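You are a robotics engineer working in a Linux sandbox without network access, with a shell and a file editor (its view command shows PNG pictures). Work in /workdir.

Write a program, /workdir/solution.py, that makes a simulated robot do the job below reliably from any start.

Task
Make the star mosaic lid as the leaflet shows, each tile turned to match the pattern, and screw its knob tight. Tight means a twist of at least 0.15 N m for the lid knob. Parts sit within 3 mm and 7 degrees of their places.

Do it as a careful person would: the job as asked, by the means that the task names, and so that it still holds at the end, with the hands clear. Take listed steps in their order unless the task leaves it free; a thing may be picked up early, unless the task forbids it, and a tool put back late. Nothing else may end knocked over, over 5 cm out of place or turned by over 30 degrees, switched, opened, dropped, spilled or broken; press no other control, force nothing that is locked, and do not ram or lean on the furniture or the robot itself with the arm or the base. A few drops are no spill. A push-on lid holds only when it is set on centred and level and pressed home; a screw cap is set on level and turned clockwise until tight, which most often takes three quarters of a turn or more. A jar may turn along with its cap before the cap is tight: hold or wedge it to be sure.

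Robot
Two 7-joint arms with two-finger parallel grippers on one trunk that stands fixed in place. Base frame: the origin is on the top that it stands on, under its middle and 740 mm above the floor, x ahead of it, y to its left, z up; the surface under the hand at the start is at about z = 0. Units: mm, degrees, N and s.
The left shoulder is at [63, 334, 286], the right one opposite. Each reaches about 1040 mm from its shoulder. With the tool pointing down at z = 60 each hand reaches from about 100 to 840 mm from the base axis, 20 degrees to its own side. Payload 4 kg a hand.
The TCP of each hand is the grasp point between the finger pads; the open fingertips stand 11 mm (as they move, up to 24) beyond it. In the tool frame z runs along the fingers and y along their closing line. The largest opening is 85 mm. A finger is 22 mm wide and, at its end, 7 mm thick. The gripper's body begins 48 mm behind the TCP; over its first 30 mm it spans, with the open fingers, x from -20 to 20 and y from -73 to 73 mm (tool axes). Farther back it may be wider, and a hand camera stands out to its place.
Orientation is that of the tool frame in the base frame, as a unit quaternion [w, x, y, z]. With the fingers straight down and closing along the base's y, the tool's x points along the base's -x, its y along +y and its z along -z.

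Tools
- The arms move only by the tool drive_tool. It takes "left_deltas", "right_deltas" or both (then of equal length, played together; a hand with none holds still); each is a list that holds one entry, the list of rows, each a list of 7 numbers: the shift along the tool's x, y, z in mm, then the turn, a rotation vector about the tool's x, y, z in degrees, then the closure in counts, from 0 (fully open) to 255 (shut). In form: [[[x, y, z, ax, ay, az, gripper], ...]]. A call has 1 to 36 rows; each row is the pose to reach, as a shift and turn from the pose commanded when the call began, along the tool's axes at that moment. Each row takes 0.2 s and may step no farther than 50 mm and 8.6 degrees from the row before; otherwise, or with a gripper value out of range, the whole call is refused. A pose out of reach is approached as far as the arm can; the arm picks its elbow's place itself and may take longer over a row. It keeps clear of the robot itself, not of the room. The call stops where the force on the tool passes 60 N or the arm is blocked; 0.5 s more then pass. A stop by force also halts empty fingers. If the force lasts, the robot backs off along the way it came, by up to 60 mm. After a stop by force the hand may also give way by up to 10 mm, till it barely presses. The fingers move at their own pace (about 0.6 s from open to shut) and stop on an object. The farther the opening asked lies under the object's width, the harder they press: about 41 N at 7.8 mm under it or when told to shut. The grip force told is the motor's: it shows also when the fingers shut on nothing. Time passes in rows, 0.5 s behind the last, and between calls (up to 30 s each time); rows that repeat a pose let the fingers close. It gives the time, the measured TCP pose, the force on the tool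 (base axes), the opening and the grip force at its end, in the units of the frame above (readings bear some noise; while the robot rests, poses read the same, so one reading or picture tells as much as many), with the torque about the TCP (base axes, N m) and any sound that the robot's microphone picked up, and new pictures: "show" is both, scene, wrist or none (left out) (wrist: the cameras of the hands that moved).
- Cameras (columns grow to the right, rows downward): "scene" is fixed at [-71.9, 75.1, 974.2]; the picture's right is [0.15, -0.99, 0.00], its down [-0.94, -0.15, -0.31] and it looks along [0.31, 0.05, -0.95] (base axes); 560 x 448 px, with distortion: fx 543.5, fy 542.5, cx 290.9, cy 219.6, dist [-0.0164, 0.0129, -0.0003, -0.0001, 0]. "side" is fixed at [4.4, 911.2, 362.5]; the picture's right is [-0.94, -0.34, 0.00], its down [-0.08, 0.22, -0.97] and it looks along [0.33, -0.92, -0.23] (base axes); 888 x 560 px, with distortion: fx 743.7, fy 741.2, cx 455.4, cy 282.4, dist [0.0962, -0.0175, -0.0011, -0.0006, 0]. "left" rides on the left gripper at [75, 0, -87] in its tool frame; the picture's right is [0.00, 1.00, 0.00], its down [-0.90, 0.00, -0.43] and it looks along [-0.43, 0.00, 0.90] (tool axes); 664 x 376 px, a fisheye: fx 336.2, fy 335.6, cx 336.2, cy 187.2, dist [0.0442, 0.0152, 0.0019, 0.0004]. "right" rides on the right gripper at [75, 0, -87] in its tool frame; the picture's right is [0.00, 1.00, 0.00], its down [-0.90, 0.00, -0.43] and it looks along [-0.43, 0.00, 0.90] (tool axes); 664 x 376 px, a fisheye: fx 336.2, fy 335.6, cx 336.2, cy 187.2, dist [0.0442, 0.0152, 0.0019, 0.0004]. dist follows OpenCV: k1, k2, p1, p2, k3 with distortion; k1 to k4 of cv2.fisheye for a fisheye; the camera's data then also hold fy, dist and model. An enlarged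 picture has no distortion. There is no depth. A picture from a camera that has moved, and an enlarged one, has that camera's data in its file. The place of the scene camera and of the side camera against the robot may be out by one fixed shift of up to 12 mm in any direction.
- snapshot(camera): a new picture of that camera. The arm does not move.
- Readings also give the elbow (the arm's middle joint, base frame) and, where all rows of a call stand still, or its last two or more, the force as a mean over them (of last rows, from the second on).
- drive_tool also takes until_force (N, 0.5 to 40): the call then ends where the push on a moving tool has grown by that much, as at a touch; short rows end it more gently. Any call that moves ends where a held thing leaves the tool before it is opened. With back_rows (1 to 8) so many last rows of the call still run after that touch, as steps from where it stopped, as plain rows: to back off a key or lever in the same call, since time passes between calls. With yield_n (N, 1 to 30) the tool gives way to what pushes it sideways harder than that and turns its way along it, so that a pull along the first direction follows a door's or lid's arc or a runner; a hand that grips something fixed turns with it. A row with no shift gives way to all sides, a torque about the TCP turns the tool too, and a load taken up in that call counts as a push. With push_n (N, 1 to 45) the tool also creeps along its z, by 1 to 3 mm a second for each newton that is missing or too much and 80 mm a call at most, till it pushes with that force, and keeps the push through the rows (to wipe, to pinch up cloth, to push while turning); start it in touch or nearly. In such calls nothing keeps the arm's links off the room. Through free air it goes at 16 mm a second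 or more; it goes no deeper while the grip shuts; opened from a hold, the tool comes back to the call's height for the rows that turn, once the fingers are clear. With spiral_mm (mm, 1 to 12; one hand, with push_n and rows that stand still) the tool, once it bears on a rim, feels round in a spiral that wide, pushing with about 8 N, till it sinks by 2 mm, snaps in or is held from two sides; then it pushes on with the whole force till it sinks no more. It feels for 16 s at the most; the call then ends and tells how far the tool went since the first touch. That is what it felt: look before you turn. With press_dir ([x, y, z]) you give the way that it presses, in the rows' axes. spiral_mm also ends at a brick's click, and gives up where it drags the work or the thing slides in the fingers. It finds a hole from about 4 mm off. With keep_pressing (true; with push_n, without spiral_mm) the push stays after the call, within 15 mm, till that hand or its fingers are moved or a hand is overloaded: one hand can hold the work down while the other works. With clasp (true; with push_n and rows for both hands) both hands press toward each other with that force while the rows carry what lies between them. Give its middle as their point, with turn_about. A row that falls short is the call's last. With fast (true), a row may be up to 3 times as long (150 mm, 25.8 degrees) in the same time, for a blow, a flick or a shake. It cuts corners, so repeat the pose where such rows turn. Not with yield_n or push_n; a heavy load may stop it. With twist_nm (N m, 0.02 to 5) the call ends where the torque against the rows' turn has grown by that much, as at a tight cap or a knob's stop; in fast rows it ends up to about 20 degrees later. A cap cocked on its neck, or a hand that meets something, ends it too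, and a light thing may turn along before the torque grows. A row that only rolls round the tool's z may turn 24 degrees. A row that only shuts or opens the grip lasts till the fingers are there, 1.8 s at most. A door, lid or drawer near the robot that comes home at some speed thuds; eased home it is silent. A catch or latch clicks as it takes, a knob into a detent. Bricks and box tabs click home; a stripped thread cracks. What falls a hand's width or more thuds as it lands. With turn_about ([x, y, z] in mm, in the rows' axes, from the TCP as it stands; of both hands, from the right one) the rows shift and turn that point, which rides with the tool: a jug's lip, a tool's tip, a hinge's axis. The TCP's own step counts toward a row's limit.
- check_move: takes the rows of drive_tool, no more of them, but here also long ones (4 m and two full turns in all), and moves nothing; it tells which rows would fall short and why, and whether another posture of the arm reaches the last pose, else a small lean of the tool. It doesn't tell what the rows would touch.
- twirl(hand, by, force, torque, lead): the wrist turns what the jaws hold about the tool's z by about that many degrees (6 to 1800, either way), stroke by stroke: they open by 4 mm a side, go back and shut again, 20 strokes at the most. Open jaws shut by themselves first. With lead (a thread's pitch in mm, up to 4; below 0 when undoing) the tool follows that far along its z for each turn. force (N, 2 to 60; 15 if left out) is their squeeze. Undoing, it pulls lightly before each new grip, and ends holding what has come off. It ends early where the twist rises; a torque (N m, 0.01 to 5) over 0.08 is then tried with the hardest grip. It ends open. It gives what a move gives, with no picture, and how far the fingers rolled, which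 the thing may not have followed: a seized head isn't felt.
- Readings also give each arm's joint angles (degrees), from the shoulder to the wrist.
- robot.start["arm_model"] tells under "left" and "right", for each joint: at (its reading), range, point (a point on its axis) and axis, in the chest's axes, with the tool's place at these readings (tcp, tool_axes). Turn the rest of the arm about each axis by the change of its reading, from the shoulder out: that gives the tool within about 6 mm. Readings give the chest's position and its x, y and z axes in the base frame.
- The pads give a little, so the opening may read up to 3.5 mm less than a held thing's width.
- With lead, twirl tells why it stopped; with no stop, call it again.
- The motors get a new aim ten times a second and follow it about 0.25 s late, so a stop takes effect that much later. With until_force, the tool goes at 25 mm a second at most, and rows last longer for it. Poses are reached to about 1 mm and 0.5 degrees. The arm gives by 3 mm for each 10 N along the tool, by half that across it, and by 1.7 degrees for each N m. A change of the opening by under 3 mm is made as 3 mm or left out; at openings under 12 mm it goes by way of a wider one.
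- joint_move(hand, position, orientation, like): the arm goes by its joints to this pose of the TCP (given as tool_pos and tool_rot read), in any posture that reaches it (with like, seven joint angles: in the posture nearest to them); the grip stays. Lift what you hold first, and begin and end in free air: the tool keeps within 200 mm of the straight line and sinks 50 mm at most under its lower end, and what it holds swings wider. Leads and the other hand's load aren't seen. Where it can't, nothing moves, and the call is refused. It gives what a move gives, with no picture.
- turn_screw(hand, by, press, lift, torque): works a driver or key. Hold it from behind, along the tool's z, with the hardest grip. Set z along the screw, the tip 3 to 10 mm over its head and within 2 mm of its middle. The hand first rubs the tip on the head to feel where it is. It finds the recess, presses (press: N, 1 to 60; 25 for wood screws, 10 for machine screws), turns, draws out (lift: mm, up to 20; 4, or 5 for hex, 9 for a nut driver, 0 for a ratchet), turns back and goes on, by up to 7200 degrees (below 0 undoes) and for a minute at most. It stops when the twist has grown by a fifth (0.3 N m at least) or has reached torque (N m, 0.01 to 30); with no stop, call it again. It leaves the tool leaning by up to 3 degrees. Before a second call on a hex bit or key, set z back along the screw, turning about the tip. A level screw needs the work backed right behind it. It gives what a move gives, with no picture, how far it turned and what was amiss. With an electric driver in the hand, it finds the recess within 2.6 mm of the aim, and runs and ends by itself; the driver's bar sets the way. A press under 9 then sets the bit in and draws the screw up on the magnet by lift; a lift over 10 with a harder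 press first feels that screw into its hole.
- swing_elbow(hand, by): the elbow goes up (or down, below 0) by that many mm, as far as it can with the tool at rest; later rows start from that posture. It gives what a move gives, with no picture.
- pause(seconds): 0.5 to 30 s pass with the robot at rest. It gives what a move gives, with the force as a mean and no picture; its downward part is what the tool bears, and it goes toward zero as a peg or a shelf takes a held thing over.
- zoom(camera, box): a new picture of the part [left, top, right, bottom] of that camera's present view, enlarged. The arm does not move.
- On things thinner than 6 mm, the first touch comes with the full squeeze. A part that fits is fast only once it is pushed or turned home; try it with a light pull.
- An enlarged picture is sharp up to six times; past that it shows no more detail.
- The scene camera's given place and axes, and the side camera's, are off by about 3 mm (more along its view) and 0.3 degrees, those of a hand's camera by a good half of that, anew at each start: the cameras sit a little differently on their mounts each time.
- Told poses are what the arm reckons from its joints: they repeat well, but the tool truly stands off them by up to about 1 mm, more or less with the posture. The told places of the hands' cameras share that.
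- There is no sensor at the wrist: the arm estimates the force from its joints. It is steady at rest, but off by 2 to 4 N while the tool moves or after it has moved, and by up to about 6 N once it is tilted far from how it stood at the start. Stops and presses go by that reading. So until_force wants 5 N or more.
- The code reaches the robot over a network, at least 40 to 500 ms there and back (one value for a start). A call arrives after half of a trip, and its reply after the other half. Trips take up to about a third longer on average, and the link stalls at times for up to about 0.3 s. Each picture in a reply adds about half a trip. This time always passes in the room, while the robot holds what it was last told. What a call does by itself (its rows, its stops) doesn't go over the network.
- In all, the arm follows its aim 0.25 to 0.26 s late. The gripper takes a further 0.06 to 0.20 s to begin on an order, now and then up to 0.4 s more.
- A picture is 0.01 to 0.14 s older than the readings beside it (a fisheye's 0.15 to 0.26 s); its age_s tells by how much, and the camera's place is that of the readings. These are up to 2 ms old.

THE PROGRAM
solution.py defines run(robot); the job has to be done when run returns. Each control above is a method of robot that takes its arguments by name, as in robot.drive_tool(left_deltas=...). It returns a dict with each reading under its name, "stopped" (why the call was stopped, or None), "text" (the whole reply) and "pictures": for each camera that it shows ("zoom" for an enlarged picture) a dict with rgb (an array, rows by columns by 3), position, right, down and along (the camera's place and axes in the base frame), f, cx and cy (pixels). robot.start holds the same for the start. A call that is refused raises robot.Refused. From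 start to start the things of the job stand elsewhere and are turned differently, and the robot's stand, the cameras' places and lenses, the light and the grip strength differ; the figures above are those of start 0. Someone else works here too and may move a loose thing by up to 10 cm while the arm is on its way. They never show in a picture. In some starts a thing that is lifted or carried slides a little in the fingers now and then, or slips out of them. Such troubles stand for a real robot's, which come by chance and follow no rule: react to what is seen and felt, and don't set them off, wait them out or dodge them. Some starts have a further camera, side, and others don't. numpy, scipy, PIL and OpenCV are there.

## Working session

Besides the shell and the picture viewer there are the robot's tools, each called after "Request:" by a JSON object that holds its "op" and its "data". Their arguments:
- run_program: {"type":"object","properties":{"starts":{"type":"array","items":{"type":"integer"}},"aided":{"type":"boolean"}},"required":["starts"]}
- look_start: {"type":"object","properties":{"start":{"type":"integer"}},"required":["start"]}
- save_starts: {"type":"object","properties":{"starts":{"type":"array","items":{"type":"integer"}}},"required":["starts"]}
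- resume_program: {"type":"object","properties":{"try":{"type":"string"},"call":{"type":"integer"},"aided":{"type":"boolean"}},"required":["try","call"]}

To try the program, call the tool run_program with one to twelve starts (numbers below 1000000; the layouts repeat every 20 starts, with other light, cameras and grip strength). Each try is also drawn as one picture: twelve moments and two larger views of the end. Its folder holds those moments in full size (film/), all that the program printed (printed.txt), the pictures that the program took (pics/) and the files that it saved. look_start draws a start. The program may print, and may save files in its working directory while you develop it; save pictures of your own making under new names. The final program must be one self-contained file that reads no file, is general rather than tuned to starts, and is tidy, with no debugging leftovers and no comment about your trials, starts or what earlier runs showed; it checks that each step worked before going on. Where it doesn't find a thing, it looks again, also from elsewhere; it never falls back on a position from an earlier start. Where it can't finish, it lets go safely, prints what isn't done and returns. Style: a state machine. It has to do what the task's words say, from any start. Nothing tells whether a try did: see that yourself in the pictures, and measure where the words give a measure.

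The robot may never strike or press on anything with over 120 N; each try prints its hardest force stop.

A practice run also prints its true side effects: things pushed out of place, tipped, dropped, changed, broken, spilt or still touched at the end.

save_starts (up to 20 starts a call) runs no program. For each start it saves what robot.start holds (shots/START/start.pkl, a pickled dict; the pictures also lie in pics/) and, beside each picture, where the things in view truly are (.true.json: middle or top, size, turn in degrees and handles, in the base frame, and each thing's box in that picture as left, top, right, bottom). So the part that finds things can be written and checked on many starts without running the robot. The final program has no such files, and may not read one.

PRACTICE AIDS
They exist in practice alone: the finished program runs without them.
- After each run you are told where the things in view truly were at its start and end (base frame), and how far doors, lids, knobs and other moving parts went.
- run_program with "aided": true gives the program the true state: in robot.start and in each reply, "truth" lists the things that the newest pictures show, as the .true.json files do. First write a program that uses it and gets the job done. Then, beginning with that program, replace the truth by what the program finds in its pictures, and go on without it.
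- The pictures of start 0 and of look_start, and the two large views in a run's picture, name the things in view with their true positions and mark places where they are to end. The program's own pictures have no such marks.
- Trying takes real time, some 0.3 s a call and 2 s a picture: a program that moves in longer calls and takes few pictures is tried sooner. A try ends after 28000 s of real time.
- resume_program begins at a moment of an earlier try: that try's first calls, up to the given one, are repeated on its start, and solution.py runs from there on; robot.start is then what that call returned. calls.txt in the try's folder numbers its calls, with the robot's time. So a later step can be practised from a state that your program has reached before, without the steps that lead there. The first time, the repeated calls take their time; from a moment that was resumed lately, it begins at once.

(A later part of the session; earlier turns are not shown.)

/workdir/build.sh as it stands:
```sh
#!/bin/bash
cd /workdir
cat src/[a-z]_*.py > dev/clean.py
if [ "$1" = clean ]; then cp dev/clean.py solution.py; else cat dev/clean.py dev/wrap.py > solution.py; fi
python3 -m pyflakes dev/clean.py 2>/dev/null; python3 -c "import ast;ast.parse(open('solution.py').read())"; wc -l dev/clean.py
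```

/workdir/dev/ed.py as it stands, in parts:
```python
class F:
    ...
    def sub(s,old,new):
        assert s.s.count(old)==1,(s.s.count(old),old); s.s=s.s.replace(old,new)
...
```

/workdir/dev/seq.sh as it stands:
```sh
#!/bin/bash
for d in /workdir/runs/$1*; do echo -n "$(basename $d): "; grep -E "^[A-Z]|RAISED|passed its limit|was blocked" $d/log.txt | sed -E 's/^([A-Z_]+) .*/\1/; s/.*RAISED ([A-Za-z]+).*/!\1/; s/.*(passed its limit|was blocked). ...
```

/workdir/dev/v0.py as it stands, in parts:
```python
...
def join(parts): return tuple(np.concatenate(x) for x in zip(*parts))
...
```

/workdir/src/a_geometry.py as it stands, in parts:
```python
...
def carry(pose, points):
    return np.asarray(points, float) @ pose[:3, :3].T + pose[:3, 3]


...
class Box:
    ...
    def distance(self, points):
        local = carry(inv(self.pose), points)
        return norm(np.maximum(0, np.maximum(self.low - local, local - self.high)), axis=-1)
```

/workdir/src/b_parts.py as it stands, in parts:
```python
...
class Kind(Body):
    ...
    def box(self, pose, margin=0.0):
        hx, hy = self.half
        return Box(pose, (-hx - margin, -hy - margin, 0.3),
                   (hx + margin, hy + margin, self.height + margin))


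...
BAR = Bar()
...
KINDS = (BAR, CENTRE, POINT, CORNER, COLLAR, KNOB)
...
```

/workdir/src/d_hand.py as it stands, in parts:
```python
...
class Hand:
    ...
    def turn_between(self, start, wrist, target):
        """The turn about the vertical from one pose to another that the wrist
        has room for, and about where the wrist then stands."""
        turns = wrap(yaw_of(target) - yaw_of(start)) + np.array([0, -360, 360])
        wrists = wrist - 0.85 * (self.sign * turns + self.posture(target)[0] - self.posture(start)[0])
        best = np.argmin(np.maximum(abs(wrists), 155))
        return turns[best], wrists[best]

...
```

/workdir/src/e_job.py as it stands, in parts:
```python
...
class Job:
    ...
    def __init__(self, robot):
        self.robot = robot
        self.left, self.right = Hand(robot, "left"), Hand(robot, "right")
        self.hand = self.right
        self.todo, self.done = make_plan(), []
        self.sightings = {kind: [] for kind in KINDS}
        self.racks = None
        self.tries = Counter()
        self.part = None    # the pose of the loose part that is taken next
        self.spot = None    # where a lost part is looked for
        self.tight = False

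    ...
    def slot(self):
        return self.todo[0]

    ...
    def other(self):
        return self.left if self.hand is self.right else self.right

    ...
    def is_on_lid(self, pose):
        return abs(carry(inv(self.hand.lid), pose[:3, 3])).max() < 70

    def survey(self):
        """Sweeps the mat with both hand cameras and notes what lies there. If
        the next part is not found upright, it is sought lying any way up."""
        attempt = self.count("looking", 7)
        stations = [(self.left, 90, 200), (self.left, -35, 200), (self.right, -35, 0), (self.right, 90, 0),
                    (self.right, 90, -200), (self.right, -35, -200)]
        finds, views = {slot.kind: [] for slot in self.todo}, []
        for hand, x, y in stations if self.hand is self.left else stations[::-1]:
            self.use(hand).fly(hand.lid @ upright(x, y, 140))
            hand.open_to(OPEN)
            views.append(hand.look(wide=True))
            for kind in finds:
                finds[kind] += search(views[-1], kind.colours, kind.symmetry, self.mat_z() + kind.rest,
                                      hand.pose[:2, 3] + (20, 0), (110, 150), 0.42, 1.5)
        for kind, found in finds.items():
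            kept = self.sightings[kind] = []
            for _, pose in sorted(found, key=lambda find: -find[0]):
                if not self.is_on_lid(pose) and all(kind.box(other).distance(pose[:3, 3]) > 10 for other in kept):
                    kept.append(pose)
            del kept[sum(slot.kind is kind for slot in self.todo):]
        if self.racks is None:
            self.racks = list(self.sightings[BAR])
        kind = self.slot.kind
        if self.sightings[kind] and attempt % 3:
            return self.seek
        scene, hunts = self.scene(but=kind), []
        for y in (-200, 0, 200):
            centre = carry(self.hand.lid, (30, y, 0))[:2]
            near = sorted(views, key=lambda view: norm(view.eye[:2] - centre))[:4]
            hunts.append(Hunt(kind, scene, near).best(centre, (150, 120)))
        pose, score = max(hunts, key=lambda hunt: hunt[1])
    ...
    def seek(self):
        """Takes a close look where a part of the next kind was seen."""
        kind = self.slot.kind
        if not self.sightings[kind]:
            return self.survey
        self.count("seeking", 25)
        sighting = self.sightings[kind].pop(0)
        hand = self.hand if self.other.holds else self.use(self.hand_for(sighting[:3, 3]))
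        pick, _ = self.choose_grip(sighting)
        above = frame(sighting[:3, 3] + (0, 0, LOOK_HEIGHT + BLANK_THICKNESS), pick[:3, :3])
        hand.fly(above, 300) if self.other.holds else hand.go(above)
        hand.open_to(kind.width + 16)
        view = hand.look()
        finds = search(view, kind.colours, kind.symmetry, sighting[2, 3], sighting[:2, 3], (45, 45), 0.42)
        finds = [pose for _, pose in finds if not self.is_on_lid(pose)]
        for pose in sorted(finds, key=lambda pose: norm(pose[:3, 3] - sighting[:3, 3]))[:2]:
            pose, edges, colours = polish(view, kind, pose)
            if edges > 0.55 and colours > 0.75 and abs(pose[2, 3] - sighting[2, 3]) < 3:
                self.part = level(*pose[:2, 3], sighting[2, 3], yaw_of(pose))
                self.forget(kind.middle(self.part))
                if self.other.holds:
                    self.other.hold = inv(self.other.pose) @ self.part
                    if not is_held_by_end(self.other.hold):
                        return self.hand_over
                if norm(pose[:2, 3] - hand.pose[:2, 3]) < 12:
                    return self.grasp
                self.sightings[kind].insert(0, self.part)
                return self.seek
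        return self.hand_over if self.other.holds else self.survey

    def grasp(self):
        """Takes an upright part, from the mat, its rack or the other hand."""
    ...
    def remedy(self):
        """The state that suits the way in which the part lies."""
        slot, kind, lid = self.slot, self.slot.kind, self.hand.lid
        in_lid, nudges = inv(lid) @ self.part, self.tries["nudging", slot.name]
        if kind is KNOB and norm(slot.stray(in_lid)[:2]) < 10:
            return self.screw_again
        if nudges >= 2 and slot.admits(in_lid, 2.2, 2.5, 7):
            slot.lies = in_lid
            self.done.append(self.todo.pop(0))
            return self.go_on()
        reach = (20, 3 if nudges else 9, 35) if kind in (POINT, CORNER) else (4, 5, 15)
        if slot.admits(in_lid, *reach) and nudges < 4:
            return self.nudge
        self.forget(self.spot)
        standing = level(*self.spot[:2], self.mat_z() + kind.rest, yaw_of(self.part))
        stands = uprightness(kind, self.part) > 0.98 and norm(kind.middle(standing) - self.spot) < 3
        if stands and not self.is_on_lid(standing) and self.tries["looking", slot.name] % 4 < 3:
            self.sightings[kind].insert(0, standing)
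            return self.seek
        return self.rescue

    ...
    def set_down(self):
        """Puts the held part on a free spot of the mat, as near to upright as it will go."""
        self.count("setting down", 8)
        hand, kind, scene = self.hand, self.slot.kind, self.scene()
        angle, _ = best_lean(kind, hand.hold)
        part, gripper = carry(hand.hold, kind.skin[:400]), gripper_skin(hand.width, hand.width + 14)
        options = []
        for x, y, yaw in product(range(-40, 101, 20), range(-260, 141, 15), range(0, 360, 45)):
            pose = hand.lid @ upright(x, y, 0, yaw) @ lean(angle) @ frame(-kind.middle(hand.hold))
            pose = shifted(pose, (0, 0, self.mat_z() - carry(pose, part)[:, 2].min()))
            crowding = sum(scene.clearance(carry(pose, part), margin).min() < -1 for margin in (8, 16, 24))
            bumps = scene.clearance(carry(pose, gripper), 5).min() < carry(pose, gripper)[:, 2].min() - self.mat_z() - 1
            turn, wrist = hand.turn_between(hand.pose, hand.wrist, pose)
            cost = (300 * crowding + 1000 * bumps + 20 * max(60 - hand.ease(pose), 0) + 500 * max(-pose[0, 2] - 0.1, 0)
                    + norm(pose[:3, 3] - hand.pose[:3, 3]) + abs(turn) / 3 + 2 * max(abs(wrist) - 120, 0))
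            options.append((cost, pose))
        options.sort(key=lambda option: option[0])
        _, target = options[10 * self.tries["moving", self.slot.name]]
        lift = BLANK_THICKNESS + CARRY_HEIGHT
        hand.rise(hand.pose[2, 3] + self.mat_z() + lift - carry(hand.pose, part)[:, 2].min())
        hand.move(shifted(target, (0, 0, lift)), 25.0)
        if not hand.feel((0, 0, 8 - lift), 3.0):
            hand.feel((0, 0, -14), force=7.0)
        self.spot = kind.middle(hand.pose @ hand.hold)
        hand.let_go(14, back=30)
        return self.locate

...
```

```bash
cd /workdir && cat dev/ed.py && PYTHONPATH=dev python3 - <<'EOF'
from ed import F
with F('src/e_job.py') as f:
    f.sub("""        self.racks = None
""", """        self.misses = {kind: [] for kind in KINDS}     # where a close look did not show one
        self.racks = []
""")
    f.sub("""        return abs(carry(inv(self.hand.lid), pose[:3, 3])).max() < 70

""", """        return abs(carry(inv(self.hand.lid), pose[:3, 3])).max() < 70

    def is_loose(self, kind, pose):
        \"\"\"Whether a find is clear of the lid and, unless it is a bar, of the racks.\"\"\"
        top = pose[:3, 3] + (0, 0, BAR.rest + 1)
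        on_rack = any(BAR.box(rack).distance(top) < 5 for rack in self.racks)
        return not self.is_on_lid(pose) and (kind is BAR or not on_rack)

    def was_missed(self, kind, pose, within=12):
        return any(norm(pose[:2, 3] - miss[:2, 3]) < within for miss in self.misses[kind])

""")
    f.sub("""            for _, pose in sorted(found, key=lambda find: -find[0]):
                if not self.is_on_lid(pose) and all(kind.box(other).distance(pose[:3, 3]) > 10 for other in kept):
                    kept.append(pose)
            del kept[sum(slot.kind is kind for slot in self.todo):]
        if self.racks is None:
            self.racks = list(self.sightings[BAR])
""", """            for _, pose in sorted(found, key=lambda find: self.was_missed(kind, find[1]) - find[0]):
                if self.is_loose(kind, pose) and all(kind.box(other).distance(pose[:3, 3]) > 10 for other in kept):
                    kept.append(pose)
            del kept[sum(slot.kind is kind for slot in self.todo):]
            self.racks = self.racks or list(self.sightings[BAR])
""")
    f.sub("""        finds = [pose for _, pose in finds if not self.is_on_lid(pose)]
""", """        finds = [pose for _, pose in finds if self.is_loose(kind, pose)]
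""")
    f.sub("""        return self.hand_over if self.other.holds else self.survey

    def grasp(self):""", """        if self.other.holds:
            return self.hand_over
        self.misses[kind].append(sighting)
        return self.survey

    def grasp(self):""")
    f.sub("""        if stands and not self.is_on_lid(standing) and self.tries["looking", slot.name] % 4 < 3:
""", """        if stands and self.is_loose(kind, standing) and not self.was_missed(kind, standing):
""")
    f.sub("""            turn, wrist = hand.turn_between(hand.pose, hand.wrist, pose)
""", """            crowding += self.was_missed(kind, pose @ hand.hold, 35)
            turn, wrist = hand.turn_between(hand.pose, hand.wrist, pose)
""")
EOF
sed -n '/^class Box/,/^def /p' src/a_geometry.py; grep -n "misses" src/e_job.py
```

```text
class F:
    def __init__(s,p): s.p='/workdir/'+p; s.s=open(s.p).read()
    def __enter__(s): return s
    def __exit__(s,*a):
        if a[0] is None: open(s.p,'w').write(s.s)
    def sub(s,old,new):
        assert s.s.count(old)==1,(s.s.count(old),old); s.s=s.s.replace(old,new)
    def cut(s,a,b,new):
        assert s.s.count(a)==1,(s.s.count(a),a); i=s.s.index(a); j=s.s.index(b,i); s.s=s.s[:i]+new+s.s[j:]
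class Box:
    pose: np.ndarray
    low: tuple
    high: tuple

    def corners(self):
        grid = np.meshgrid(*zip(self.low, self.high))
        return carry(self.pose, np.stack(grid, -1).reshape(-1, 3))

    def hides(self, eye, points):
        """Which of the points lie behind the box, seen from the eye."""
        start = carry(inv(self.pose), eye)
        ray = carry(inv(self.pose), points) - start + 1e-9
        a, b = (self.low - start) / ray, (self.high - start) / ray
        enter, leave = np.minimum(a, b).max(1), np.maximum(a, b).min(1)
        return (enter < leave) & (enter < 1)

    def distance(self, points):
        local = carry(inv(self.pose), points)
        return norm(np.maximum(0, np.maximum(self.low - local, local - self.high)), axis=-1)


97:        self.misses = {kind: [] for kind in KINDS}     # where a close look did not show one
252:        return any(norm(pose[:2, 3] - miss[:2, 3]) < within for miss in self.misses[kind])
343:        self.misses[kind].append(sighting)
600:        misses = self.tries["missing", self.slot.name]
601:        if not options or misses % 3 == 2:
603:        pick, width, opening = options[min(3 * misses, len(options) - 1)]
```

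```bash
cd /workdir && PYTHONPATH=dev python3 - <<'EOF'
import re
p='src/e_job.py'; s=open(p).read()
s=s.replace("""        self.misses = {kind: [] for kind in KINDS}     # where a close look did not show one
""","""        self.doubtful = {kind: [] for kind in KINDS}    # sightings that a close look did not bear out
""")
s=s.replace("self.misses[kind]","self.doubtful[kind]").replace("was_missed","is_doubtful")
s=s.replace("any(norm(pose[:2, 3] - miss[:2, 3]) < within for miss in self.doubtful[kind])","any(norm(pose[:2, 3] - other[:2, 3]) < within for other in self.doubtful[kind])")
open(p,'w').write(s)
EOF
diff dev/src_v8/e_job.py src/e_job.py; awk 'length>120' src/*.py; ./build.sh
```

```text
97c97,98
<         self.racks = None
---
>         self.doubtful = {kind: [] for kind in KINDS}    # sightings that a close look did not bear out
>         self.racks = []
243a245,253
>     def is_loose(self, kind, pose):
>         """Whether a find is clear of the lid and, unless it is a bar, of the racks."""
>         top = pose[:3, 3] + (0, 0, BAR.rest + 1)
>         on_rack = any(BAR.box(rack).distance(top) < 5 for rack in self.racks)
>         return not self.is_on_lid(pose) and (kind is BAR or not on_rack)
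> 
>     def is_doubtful(self, kind, pose, within=12):
>         return any(norm(pose[:2, 3] - other[:2, 3]) < within for other in self.doubtful[kind])
> 
260,261c270,271
<             for _, pose in sorted(found, key=lambda find: -find[0]):
<                 if not self.is_on_lid(pose) and all(kind.box(other).distance(pose[:3, 3]) > 10 for other in kept):
---
>             for _, pose in sorted(found, key=lambda find: self.is_doubtful(kind, find[1]) - find[0]):
>                 if self.is_loose(kind, pose) and all(kind.box(other).distance(pose[:3, 3]) > 10 for other in kept):
264,265c274
<         if self.racks is None:
<             self.racks = list(self.sightings[BAR])
---
>             self.racks = self.racks or list(self.sightings[BAR])
318c327
<         finds = [pose for _, pose in finds if not self.is_on_lid(pose)]
---
>         finds = [pose for _, pose in finds if self.is_loose(kind, pose)]
332c341,344
<         return self.hand_over if self.other.holds else self.survey
---
>         if self.other.holds:
>             return self.hand_over
>         self.doubtful[kind].append(sighting)
>         return self.survey
556c568
<         if stands and not self.is_on_lid(standing) and self.tries["looking", slot.name] % 4 < 3:
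---
>         if stands and self.is_loose(kind, standing) and not self.is_doubtful(kind, standing):
635a648
>             crowding += self.is_doubtful(kind, pose @ hand.hold, 35)
1654 dev/clean.py
```

Request:
{"op": "run_program", "data": {"starts": [715,712,735,755]}}

```text
start 715: the program ran to its end; ended at 0 s after 0 calls; force stops 0; side effects: none; picture: runs/053_start715/film.png
truly, at the start (base frame, mm): frame bar middle [217.0, 280.0, 44.0], turned -90.0 degrees; frame bar middle [275.0, 280.0, 44.0], turned -90.0 degrees; frame bar middle [333.0, 280.0, 44.0], turned -90.0 degrees; frame bar middle [391.0, 280.0, 44.0], turned -90.0 degrees; centre tile middle [282.0, -118.0, 34.0], turned -90.0 degrees; point tile middle [212.0, -50.0, 34.0], turned 0.0 degrees; point tile middle [212.0, -186.0, 34.0], turned -90.0 degrees; point tile middle [282.0, -186.0, 34.0], turned -180.0 degrees; point tile middle [352.0, -118.0, 34.0], turned -90.0 degrees; corner tile middle [212.0, -118.0, 34.0], turned 90.0 degrees; corner tile middle [282.0, -50.0, 34.0], turned 0.0 degrees; corner tile middle [352.0, -50.0, 34.0], turned -90.0 degrees; corner tile middle [352.0, -186.0, 34.0], turned 0.0 degrees; wooden collar middle [407.0, 110.0, 32.0], turned -90.0 degrees; lid knob middle [407.0, 40.0, 36.0], turned -90.0 degrees; mosaic lid leaflet middle [597.0, 117.0, 133.0], turned -90.0 degrees
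truly, at the end (base frame, mm): frame bar middle [217.0, 280.0, 44.0], turned -90.0 degrees; frame bar middle [275.0, 280.0, 44.0], turned -90.0 degrees; frame bar middle [333.0, 280.0, 44.0], turned -90.0 degrees; frame bar middle [391.0, 280.0, 44.0], turned -90.0 degrees; centre tile middle [282.0, -118.0, 34.0], turned -90.0 degrees; point tile middle [212.0, -50.0, 34.0], turned 0.0 degrees; point tile middle [212.0, -186.0, 34.0], turned -90.0 degrees; point tile middle [282.0, -186.0, 34.0], turned -180.0 degrees; point tile middle [352.0, -118.0, 34.0], turned -90.0 degrees; corner tile middle [212.0, -118.0, 34.0], turned 90.0 degrees; corner tile middle [282.0, -50.0, 34.0], turned 0.0 degrees; corner tile middle [352.0, -50.0, 34.0], turned -90.0 degrees; corner tile middle [352.0, -186.0, 34.0], turned 0.0 degrees; wooden collar middle [407.0, 110.0, 32.0], turned -90.0 degrees; lid knob middle [407.0, 40.0, 36.0], turned -90.0 degrees; mosaic lid leaflet middle [597.0, 117.0, 133.0], turned -90.0 degrees
htings.items()}, attrs={a: v for a, v in vars(s).items() if a not in ('robot', 'left', 'right', 'hand', 'todo', 'done', 'sightings', 'tries') and isinstance(v, (np.ndarray, float, int, bool, type(None), dict, list, str))})))
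        ^^^^^^^^^^^^^^^^^^^^^^^^^^^^^^^^^^^^^^^^^^^^^^^^^^^^^^^^^^^^^^^^^^^^^^^^^^^^^^^^^^^^^^^^^^^^^^^^^^^^^^^^^^^^^^^^^^^^^^^^^^^^^^^^^^^^^^^^^^^^^^^^^^^^^^^^^^^^^^^^^^^^^^^^^^^^^^^^^^^^^^^^^^^^^^^^^^^^^^^^^^^^^^^^^^^^^^^^^^^^^^^^^^^^^^^^^^^^^^^^^^^^^^^^^^^^^^^^^^^^^^^^^^^
_pickle.PicklingError: Can't pickle <class '<run_path>.Bar'>: import of module '<run_path>' failed

calls 0 real 0 {}

start 712: the program ran to its end; ended at 0 s after 0 calls; force stops 0; side effects: none; picture: runs/053_start712/film.png
truly, at the start (base frame, mm): frame bar middle [267.0, 280.0, 44.0], turned -90.0 degrees; frame bar middle [325.0, 280.0, 44.0], turned -90.0 degrees; frame bar middle [383.0, 280.0, 44.0], turned -90.0 degrees; frame bar middle [441.0, 280.0, 44.0], turned -90.0 degrees; centre tile middle [332.0, -118.0, 34.0], turned -90.0 degrees; point tile middle [262.0, -50.0, 34.0], turned 0.0 degrees; point tile middle [262.0, -186.0, 34.0], turned -90.0 degrees; point tile middle [332.0, -186.0, 34.0], turned -180.0 degrees; point tile middle [402.0, -118.0, 34.0], turned -90.0 degrees; corner tile middle [262.0, -118.0, 34.0], turned 90.0 degrees; corner tile middle [332.0, -50.0, 34.0], turned 0.0 degrees; corner tile middle [402.0, -50.0, 34.0], turned -90.0 degrees; corner tile middle [402.0, -186.0, 34.0], turned 0.0 degrees; wooden collar middle [457.0, 110.0, 32.0], turned -90.0 degrees; lid knob middle [457.0, 40.0, 36.0], turned -90.0 degrees; lid blank middle [322.0, 75.0, 50.0], turned -90.0 degrees
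truly, at the end (base frame, mm): frame bar middle [267.0, 280.0, 44.0], turned -90.0 degrees; frame bar middle [325.0, 280.0, 44.0], turned -90.0 degrees; frame bar middle [383.0, 280.0, 44.0], turned -90.0 degrees; frame bar middle [441.0, 280.0, 44.0], turned -90.0 degrees; centre tile middle [332.0, -118.0, 34.0], turned -90.0 degrees; point tile middle [262.0, -50.0, 34.0], turned 0.0 degrees; point tile middle [262.0, -186.0, 34.0], turned -90.0 degrees; point tile middle [332.0, -186.0, 34.0], turned -180.0 degrees; point tile middle [402.0, -118.0, 34.0], turned -90.0 degrees; corner tile middle [262.0, -118.0, 34.0], turned 90.0 degrees; corner tile middle [332.0, -50.0, 34.0], turned 0.0 degrees; corner tile middle [402.0, -50.0, 34.0], turned -90.0 degrees; corner tile middle [402.0, -186.0, 34.0], turned 0.0 degrees; wooden collar middle [457.0, 110.0, 32.0], turned -90.0 degrees; lid knob middle [457.0, 40.0, 36.0], turned -90.0 degrees; lid blank middle [322.0, 75.0, 50.0], turned -90.0 degrees
htings.items()}, attrs={a: v for a, v in vars(s).items() if a not in ('robot', 'left', 'right', 'hand', 'todo', 'done', 'sightings', 'tries') and isinstance(v, (np.ndarray, float, int, bool, type(None), dict, list, str))})))
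        ^^^^^^^^^^^^^^^^^^^^^^^^^^^^^^^^^^^^^^^^^^^^^^^^^^^^^^^^^^^^^^^^^^^^^^^^^^^^^^^^^^^^^^^^^^^^^^^^^^^^^^^^^^^^^^^^^^^^^^^^^^^^^^^^^^^^^^^^^^^^^^^^^^^^^^^^^^^^^^^^^^^^^^^^^^^^^^^^^^^^^^^^^^^^^^^^^^^^^^^^^^^^^^^^^^^^^^^^^^^^^^^^^^^^^^^^^^^^^^^^^^^^^^^^^^^^^^^^^^^^^^^^^^^
_pickle.PicklingError: Can't pickle <class '<run_path>.Bar'>: import of module '<run_path>' failed

calls 0 real 0 {}

start 735: the program ran to its end; ended at 0 s after 0 calls; force stops 0; side effects: none; picture: runs/053_start735/film.png
truly, at the start (base frame, mm): frame bar middle [217.0, 280.0, 44.0], turned -90.0 degrees; frame bar middle [275.0, 280.0, 44.0], turned -90.0 degrees; frame bar middle [333.0, 280.0, 44.0], turned -90.0 degrees; frame bar middle [391.0, 280.0, 44.0], turned -90.0 degrees; centre tile middle [282.0, -118.0, 34.0], turned -90.0 degrees; point tile middle [212.0, -50.0, 34.0], turned 0.0 degrees; point tile middle [212.0, -186.0, 34.0], turned -90.0 degrees; point tile middle [282.0, -186.0, 34.0], turned -180.0 degrees; point tile middle [352.0, -118.0, 34.0], turned -90.0 degrees; corner tile middle [212.0, -118.0, 34.0], turned 90.0 degrees; corner tile middle [282.0, -50.0, 34.0], turned 0.0 degrees; corner tile middle [352.0, -50.0, 34.0], turned -90.0 degrees; corner tile middle [352.0, -186.0, 34.0], turned 0.0 degrees; wooden collar middle [407.0, 110.0, 32.0], turned -90.0 degrees; lid knob middle [407.0, 40.0, 36.0], turned -90.0 degrees; mosaic lid leaflet middle [597.0, 117.0, 133.0], turned -90.0 degrees
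truly, at the end (base frame, mm): frame bar middle [217.0, 280.0, 44.0], turned -90.0 degrees; frame bar middle [275.0, 280.0, 44.0], turned -90.0 degrees; frame bar middle [333.0, 280.0, 44.0], turned -90.0 degrees; frame bar middle [391.0, 280.0, 44.0], turned -90.0 degrees; centre tile middle [282.0, -118.0, 34.0], turned -90.0 degrees; point tile middle [212.0, -50.0, 34.0], turned 0.0 degrees; point tile middle [212.0, -186.0, 34.0], turned -90.0 degrees; point tile middle [282.0, -186.0, 34.0], turned -180.0 degrees; point tile middle [352.0, -118.0, 34.0], turned -90.0 degrees; corner tile middle [212.0, -118.0, 34.0], turned 90.0 degrees; corner tile middle [282.0, -50.0, 34.0], turned 0.0 degrees; corner tile middle [352.0, -50.0, 34.0], turned -90.0 degrees; corner tile middle [352.0, -186.0, 34.0], turned 0.0 degrees; wooden collar middle [407.0, 110.0, 32.0], turned -90.0 degrees; lid knob middle [407.0, 40.0, 36.0], turned -90.0 degrees; mosaic lid leaflet middle [597.0, 117.0, 133.0], turned -90.0 degrees
htings.items()}, attrs={a: v for a, v in vars(s).items() if a not in ('robot', 'left', 'right', 'hand', 'todo', 'done', 'sightings', 'tries') and isinstance(v, (np.ndarray, float, int, bool, type(None), dict, list, str))})))
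        ^^^^^^^^^^^^^^^^^^^^^^^^^^^^^^^^^^^^^^^^^^^^^^^^^^^^^^^^^^^^^^^^^^^^^^^^^^^^^^^^^^^^^^^^^^^^^^^^^^^^^^^^^^^^^^^^^^^^^^^^^^^^^^^^^^^^^^^^^^^^^^^^^^^^^^^^^^^^^^^^^^^^^^^^^^^^^^^^^^^^^^^^^^^^^^^^^^^^^^^^^^^^^^^^^^^^^^^^^^^^^^^^^^^^^^^^^^^^^^^^^^^^^^^^^^^^^^^^^^^^^^^^^^^
_pickle.PicklingError: Can't pickle <class '<run_path>.Bar'>: import of module '<run_path>' failed

calls 0 real 0 {}

start 755: the program ran to its end; ended at 0 s after 0 calls; force stops 0; side effects: none; picture: runs/053_start755/film.png
truly, at the start (base frame, mm): frame bar middle [217.0, 280.0, 44.0], turned -90.0 degrees; frame bar middle [275.0, 280.0, 44.0], turned -90.0 degrees; frame bar middle [333.0, 280.0, 44.0], turned -90.0 degrees; frame bar middle [391.0, 280.0, 44.0], turned -90.0 degrees; centre tile middle [282.0, -118.0, 34.0], turned -90.0 degrees; point tile middle [212.0, -50.0, 34.0], turned 0.0 degrees; point tile middle [212.0, -186.0, 34.0], turned -90.0 degrees; point tile middle [282.0, -186.0, 34.0], turned 180.0 degrees; point tile middle [352.0, -118.0, 34.0], turned -90.0 degrees; corner tile middle [212.0, -118.0, 34.0], turned 90.0 degrees; corner tile middle [282.0, -50.0, 34.0], turned 0.0 degrees; corner tile middle [352.0, -50.0, 34.0], turned -90.0 degrees; corner tile middle [352.0, -186.0, 34.0], turned 0.0 degrees; wooden collar middle [407.0, 110.0, 32.0], turned -90.0 degrees; lid knob middle [407.0, 40.0, 36.0], turned -90.0 degrees; mosaic lid leaflet middle [597.0, 117.0, 133.0], turned -90.0 degrees
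truly, at the end (base frame, mm): frame bar middle [217.0, 280.0, 44.0], turned -90.0 degrees; frame bar middle [275.0, 280.0, 44.0], turned -90.0 degrees; frame bar middle [333.0, 280.0, 44.0], turned -90.0 degrees; frame bar middle [391.0, 280.0, 44.0], turned -90.0 degrees; centre tile middle [282.0, -118.0, 34.0], turned -90.0 degrees; point tile middle [212.0, -50.0, 34.0], turned 0.0 degrees; point tile middle [212.0, -186.0, 34.0], turned -90.0 degrees; point tile middle [282.0, -186.0, 34.0], turned 180.0 degrees; point tile middle [352.0, -118.0, 34.0], turned -90.0 degrees; corner tile middle [212.0, -118.0, 34.0], turned 90.0 degrees; corner tile middle [282.0, -50.0, 34.0], turned 0.0 degrees; corner tile middle [352.0, -50.0, 34.0], turned -90.0 degrees; corner tile middle [352.0, -186.0, 34.0], turned 0.0 degrees; wooden collar middle [407.0, 110.0, 32.0], turned -90.0 degrees; lid knob middle [407.0, 40.0, 36.0], turned -90.0 degrees; mosaic lid leaflet middle [597.0, 117.0, 133.0], turned -90.0 degrees
htings.items()}, attrs={a: v for a, v in vars(s).items() if a not in ('robot', 'left', 'right', 'hand', 'todo', 'done', 'sightings', 'tries') and isinstance(v, (np.ndarray, float, int, bool, type(None), dict, list, str))})))
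        ^^^^^^^^^^^^^^^^^^^^^^^^^^^^^^^^^^^^^^^^^^^^^^^^^^^^^^^^^^^^^^^^^^^^^^^^^^^^^^^^^^^^^^^^^^^^^^^^^^^^^^^^^^^^^^^^^^^^^^^^^^^^^^^^^^^^^^^^^^^^^^^^^^^^^^^^^^^^^^^^^^^^^^^^^^^^^^^^^^^^^^^^^^^^^^^^^^^^^^^^^^^^^^^^^^^^^^^^^^^^^^^^^^^^^^^^^^^^^^^^^^^^^^^^^^^^^^^^^^^^^^^^^^^
_pickle.PicklingError: Can't pickle <class '<run_path>.Bar'>: import of module '<run_path>' failed

calls 0 real 0 {}
```

```bash
cd /workdir && sed -i "s/'done', 'sightings', 'tries') and isinstance/'done', 'sightings', 'tries', 'doubtful') and isinstance/" dev/wrap.py && grep -c doubtful dev/wrap.py && ./build.sh
```

```text
1
1654 dev/clean.py
```

Request:
{"op": "run_program", "data": {"starts": [715,712,735,755]}}

```text
start 715: the program ran to its end; ended at 1259 s after 569 calls; force stops 0; side effects: none; picture: runs/054_start715/film.png
truly, at the start (base frame, mm): frame bar middle [217.0, 280.0, 44.0], turned -90.0 degrees; frame bar middle [275.0, 280.0, 44.0], turned -90.0 degrees; frame bar middle [333.0, 280.0, 44.0], turned -90.0 degrees; frame bar middle [391.0, 280.0, 44.0], turned -90.0 degrees; centre tile middle [282.0, -118.0, 34.0], turned -90.0 degrees; point tile middle [212.0, -50.0, 34.0], turned 0.0 degrees; point tile middle [212.0, -186.0, 34.0], turned -90.0 degrees; point tile middle [282.0, -186.0, 34.0], turned -180.0 degrees; point tile middle [352.0, -118.0, 34.0], turned -90.0 degrees; corner tile middle [212.0, -118.0, 34.0], turned 90.0 degrees; corner tile middle [282.0, -50.0, 34.0], turned 0.0 degrees; corner tile middle [352.0, -50.0, 34.0], turned -90.0 degrees; corner tile middle [352.0, -186.0, 34.0], turned 0.0 degrees; wooden collar middle [407.0, 110.0, 32.0], turned -90.0 degrees; lid knob middle [407.0, 40.0, 36.0],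 turned -90.0 degrees; mosaic lid leaflet middle [597.0, 117.0, 133.0], turned -90.0 degrees
truly, at the end (base frame, mm): frame bar middle [220.0, 68.0, 47.0], turned -90.0 degrees; frame bar middle [265.0, 128.0, 47.0], turned 0.0 degrees; frame bar middle [280.0, 22.0, 47.0], turned -180.0 degrees; frame bar middle [325.0, 82.0, 47.0], turned -90.0 degrees; centre tile middle [272.0, 75.0, 46.0], turned -90.0 degrees; point tile middle [273.0, 106.0, 46.0], turned 0.0 degrees; point tile middle [242.0, 75.0, 46.0], turned 90.0 degrees; point tile middle [273.0, 45.0, 46.0], turned 180.0 degrees; point tile middle [303.0, 75.0, 46.0], turned -90.0 degrees; corner tile middle [243.0, 45.0, 46.0], turned 180.0 degrees; corner tile middle [303.0, 106.0, 46.0], turned 0.0 degrees; corner tile middle [303.0, 45.0, 46.0], turned -90.0 degrees; corner tile middle [243.0, 106.0, 46.0], turned 90.0 degrees; wooden collar middle [272.0, 76.0, 58.0], turned -91.0 degrees; lid knob middle [272.0, 75.0, 72.0], turned -102.0 degrees; white tray middle [177.0, -735.0, 15.0], turned -90.0 degrees
calls 569 real 1513 {}

start 712: the program ran to its end; ended at 1133 s after 579 calls; force stops 0; side effects: none; picture: runs/054_start712/film.png
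truly, at the start (base frame, mm): frame bar middle [267.0, 280.0, 44.0], turned -90.0 degrees; frame bar middle [325.0, 280.0, 44.0], turned -90.0 degrees; frame bar middle [383.0, 280.0, 44.0], turned -90.0 degrees; frame bar middle [441.0, 280.0, 44.0], turned -90.0 degrees; centre tile middle [332.0, -118.0, 34.0], turned -90.0 degrees; point tile middle [262.0, -50.0, 34.0], turned 0.0 degrees; point tile middle [262.0, -186.0, 34.0], turned -90.0 degrees; point tile middle [332.0, -186.0, 34.0], turned -180.0 degrees; point tile middle [402.0, -118.0, 34.0], turned -90.0 degrees; corner tile middle [262.0, -118.0, 34.0], turned 90.0 degrees; corner tile middle [332.0, -50.0, 34.0], turned 0.0 degrees; corner tile middle [402.0, -50.0, 34.0], turned -90.0 degrees; corner tile middle [402.0, -186.0, 34.0], turned 0.0 degrees; wooden collar middle [457.0, 110.0, 32.0], turned -90.0 degrees; lid knob middle [457.0, 40.0, 36.0], turned -90.0 degrees; lid blank middle [322.0, 75.0, 50.0], turned -90.0 degrees
truly, at the end (base frame, mm): frame bar middle [270.0, 67.0, 47.0], turned -89.0 degrees; frame bar middle [375.0, 83.0, 47.0], turned -89.0 degrees; frame bar middle [330.0, 23.0, 47.0], turned -179.0 degrees; frame bar middle [314.0, 128.0, 47.0], turned 1.0 degrees; centre tile middle [322.0, 75.0, 46.0], turned -90.0 degrees; point tile middle [353.0, 76.0, 46.0], turned -89.0 degrees; point tile middle [292.0, 75.0, 46.0], turned 90.0 degrees; point tile middle [322.0, 106.0, 46.0], turned 1.0 degrees; point tile middle [323.0, 45.0, 46.0], turned -180.0 degrees; corner tile middle [352.0, 106.0, 46.0], turned 1.0 degrees; corner tile middle [353.0, 46.0, 46.0], turned -89.0 degrees; corner tile middle [293.0, 45.0, 46.0], turned -180.0 degrees; corner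 tile middle [292.0, 105.0, 46.0], turned 90.0 degrees; wooden collar middle [323.0, 75.0, 58.0], turned -90.0 degrees; lid knob middle [322.0, 75.0, 72.0], turned -107.0 degrees; white tray middle [227.0, -735.0, 15.0], turned -90.0 degrees
calls 579 real 1320 {}

start 735: the program ran to its end; ended at 1056 s after 518 calls; force stops 0; side effects: none; picture: runs/054_start735/film.png
truly, at the start (base frame, mm): frame bar middle [217.0, 280.0, 44.0], turned -90.0 degrees; frame bar middle [275.0, 280.0, 44.0], turned -90.0 degrees; frame bar middle [333.0, 280.0, 44.0], turned -90.0 degrees; frame bar middle [391.0, 280.0, 44.0], turned -90.0 degrees; centre tile middle [282.0, -118.0, 34.0], turned -90.0 degrees; point tile middle [212.0, -50.0, 34.0], turned 0.0 degrees; point tile middle [212.0, -186.0, 34.0], turned -90.0 degrees; point tile middle [282.0, -186.0, 34.0], turned -180.0 degrees; point tile middle [352.0, -118.0, 34.0], turned -90.0 degrees; corner tile middle [212.0, -118.0, 34.0], turned 90.0 degrees; corner tile middle [282.0, -50.0, 34.0], turned 0.0 degrees; corner tile middle [352.0, -50.0, 34.0], turned -90.0 degrees; corner tile middle [352.0, -186.0, 34.0], turned 0.0 degrees; wooden collar middle [407.0, 110.0, 32.0], turned -90.0 degrees; lid knob middle [407.0, 40.0, 36.0], turned -90.0 degrees; mosaic lid leaflet middle [597.0, 117.0, 133.0], turned -90.0 degrees
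truly, at the end (base frame, mm): frame bar middle [219.0, 67.0, 47.0], turned -89.0 degrees; frame bar middle [280.0, 23.0, 47.0], turned 1.0 degrees; frame bar middle [264.0, 128.0, 47.0], turned 1.0 degrees; frame bar middle [324.0, 83.0, 47.0], turned -89.0 degrees; centre tile middle [272.0, 75.0, 46.0], turned -90.0 degrees; point tile middle [272.0, 45.0, 46.0], turned -179.0 degrees; point tile middle [241.0, 75.0, 46.0], turned 91.0 degrees; point tile middle [271.0, 106.0, 46.0], turned 1.0 degrees; point tile middle [302.0, 76.0, 46.0], turned -90.0 degrees; corner tile middle [242.0, 45.0, 46.0], turned -178.0 degrees; corner tile middle [301.0, 106.0, 46.0], turned 1.0 degrees; corner tile middle [241.0, 105.0, 46.0], turned 91.0 degrees; corner tile middle [302.0, 46.0, 46.0], turned -89.0 degrees; wooden collar middle [272.0, 75.0, 58.0], turned -90.0 degrees; lid knob middle [272.0, 75.0, 72.0], turned -106.0 degrees; white tray middle [177.0, -735.0, 15.0], turned -90.0 degrees
calls 518 real 1225 {}

start 755: the program ran to its end; ended at 1171 s after 584 calls; force stops 0; side effects: none; picture: runs/054_start755/film.png
truly, at the start (base frame, mm): frame bar middle [217.0, 280.0, 44.0], turned -90.0 degrees; frame bar middle [275.0, 280.0, 44.0], turned -90.0 degrees; frame bar middle [333.0, 280.0, 44.0], turned -90.0 degrees; frame bar middle [391.0, 280.0, 44.0], turned -90.0 degrees; centre tile middle [282.0, -118.0, 34.0], turned -90.0 degrees; point tile middle [212.0, -50.0, 34.0], turned 0.0 degrees; point tile middle [212.0, -186.0, 34.0], turned -90.0 degrees; point tile middle [282.0, -186.0, 34.0], turned 180.0 degrees; point tile middle [352.0, -118.0, 34.0], turned -90.0 degrees; corner tile middle [212.0,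 -118.0, 34.0], turned 90.0 degrees; corner tile middle [282.0, -50.0, 34.0], turned 0.0 degrees; corner tile middle [352.0, -50.0, 34.0], turned -90.0 degrees; corner tile middle [352.0, -186.0, 34.0], turned 0.0 degrees; wooden collar middle [407.0, 110.0, 32.0], turned -90.0 degrees; lid knob middle [407.0, 40.0, 36.0], turned -90.0 degrees; mosaic lid leaflet middle [597.0, 117.0, 133.0], turned -90.0 degrees
truly, at the end (base frame, mm): frame bar middle [220.0, 67.0, 47.0], turned -89.0 degrees; frame bar middle [325.0, 82.0, 47.0], turned -89.0 degrees; frame bar middle [280.0, 22.0, 47.0], turned 0.0 degrees; frame bar middle [265.0, 128.0, 47.0], turned -180.0 degrees; centre tile middle [273.0, 75.0, 46.0], turned -90.0 degrees; point tile middle [303.0, 75.0, 46.0], turned -90.0 degrees; point tile middle [243.0, 75.0, 46.0], turned 90.0 degrees; point tile middle [273.0, 106.0, 46.0], turned 1.0 degrees; point tile middle [273.0, 45.0, 46.0], turned -180.0 degrees; corner tile middle [243.0, 106.0, 46.0], turned 91.0 degrees; corner tile middle [303.0, 105.0, 46.0], turned 1.0 degrees; corner tile middle [303.0, 45.0, 46.0], turned -89.0 degrees; corner tile middle [243.0, 45.0, 46.0], turned -179.0 degrees; wooden collar middle [273.0, 75.0, 58.0], turned -91.0 degrees; lid knob middle [272.0, 75.0, 72.0], turned -102.0 degrees; white tray middle [177.0, -735.0, 15.0], turned -90.0 degrees
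calls 584 real 1404 {}
```

```bash
cd /workdir; W=1100 dev/seq.sh 054; for s in 715 735 755; do echo == $s; grep -E "search collar|fit collar" runs/054_start$s/log.txt | cut -c1-220; done
```

```text
054_start712: ......SEEK GRASP SURVEY ........SEEK GRASP BRING INSERT SCREW TIGHTEN CHECK FINISH 

054_start715: ..............SEEK GRASP BRING INSERT SCREW TIGHTEN CHECK FINISH 

054_start735: ..............SEEK GRASP BRING INSERT SCREW TIGHTEN CHECK FINISH 

054_start755: .......... !slip LOCATE ....SEEK GRASP BRING INSERT SCREW TIGHTEN CHECK FINISH 

== 715
  fit collar n=9 lid:[134.56  35.22 -12.5   -0.02  -0.     0.18] vs guess:[-0.24  0.02 -1.3  -0.02 -0.    0.  ] e=0.88 c=1.00
  fit collar n=63 lid:[ 0.18  0.95 37.72 -0.58  0.17 -0.17] vs guess:[-0.05 -0.05 -1.68 -0.58  0.33 -0.02] e=0.84 c=1.00
  fit collar n=25 lid:[ 0.58  0.56 12.91 -0.04 -0.42  0.  ] vs guess:[ 0.58  0.56 -1.09 -0.04 -0.42  0.  ] e=0.86 c=1.00
== 735
  fit collar n=9 lid:[134.22  35.75 -12.97  -0.01  -0.     0.13] vs guess:[-0.34  0.7  -1.08 -0.02  0.    0.  ] e=0.89 c=1.00
  fit collar n=63 lid:[-0.49 -0.63 40.54 -1.08  0.69  0.09] vs guess:[-0.24 -0.63  0.34 -1.01  0.78 -0.04] e=0.87 c=1.00
  fit collar n=25 lid:[ 0.55 -0.62 13.65 -0.7   0.02  0.  ] vs guess:[ 0.55 -0.62 -0.35 -0.7   0.02  0.  ] e=0.80 c=1.00
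== 755
  fit collar n=9 lid:[134.52  34.73 -12.87  -0.02  -0.01   0.05] vs guess:[-0.17 -0.29 -0.99 -0.02 -0.    0.  ] e=0.87 c=1.00
  fit collar n=63 lid:[-0.39 -1.27 39.79 -0.96  0.15 -0.14] vs guess:[-0.04 -0.92  0.29 -1.04  0.4  -0.02] e=0.90 c=0.99
  fit collar n=25 lid:[ 0.03 -0.77 13.7  -0.82  0.06  0.  ] vs guess:[ 0.03 -0.77 -0.3  -0.82  0.06  0.  ] e=0.90 c=1.00
```

```bash
cd /workdir && head -5 runs/052_start712/calls.txt | cut -c1-200; python3 - <<'EOF'
import re,glob
for d in sorted(glob.glob('runs/052_start*')):
    L=open(d+'/calls.txt').read().split('\n')
    snaps=[(i,('L' if 'left' in l else 'R' if 'right' in l else 'S')) for i,l in enumerate(L) if 'snapshot' in l]
    groups=[]
    for i,s in snaps:
        if groups and i-groups[-1][-1][0]<=7: groups[-1].append((i,s))
        else: groups.append([(i,s)])
    print(d,len(L),' '.join(f"{g[0][0]}:{''.join(s for _,s in g)}" for g in groups), open(d+'/printed.txt').read().strip()[:100])
EOF
```

```text
1 1.2 s drive_tool
2 3.8 s joint_move
3 5.1 s drive_tool
4 7.5 s joint_move
5 7.6 s snapshot
runs/052_start712 747 4:SS 53:SSSSSS 130:SSSS 278:SSSSSS 339:SSSS 451:SSSS 489:SSSS 
runs/052_start713 566 4:SS 53:SSSSSS 
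runs/052_start714 543 4:SS 53:SSSSSS 
runs/052_start715 893 4:SS 53:SSSSSS 137:SSSSSS 330:SSSSSSSS 497:SSSSSS 523:SSSSSS 549:SSSSSSSSSS 603:SSSS 638:SSSS 675:SSSS 711:SSSS 747:SSSS 783:SSSS 820:SSSS 858:SSSS Giving up: setting down failed for the collar
Not done: collar, knob
runs/052_start716 574 4:SS 53:SSSSSS 
runs/052_start717 598 4:SS 53:SSSSSS 305:SSSSSS 339:SSSS 
runs/052_start718 527 4:SS 53:SSSSSS 
runs/052_start719 526 4:SS 53:SSSSSS 
runs/052_start720 555 4:SS 53:SSSSSS 136:SSSSSS 
runs/052_start721 541 4:SS 53:SSSSSS 
runs/052_start722 563 4:SS 53:SSSSSS 170:SSSSSS 
runs/052_start723 538 4:SS 53:SSSSSS 
```

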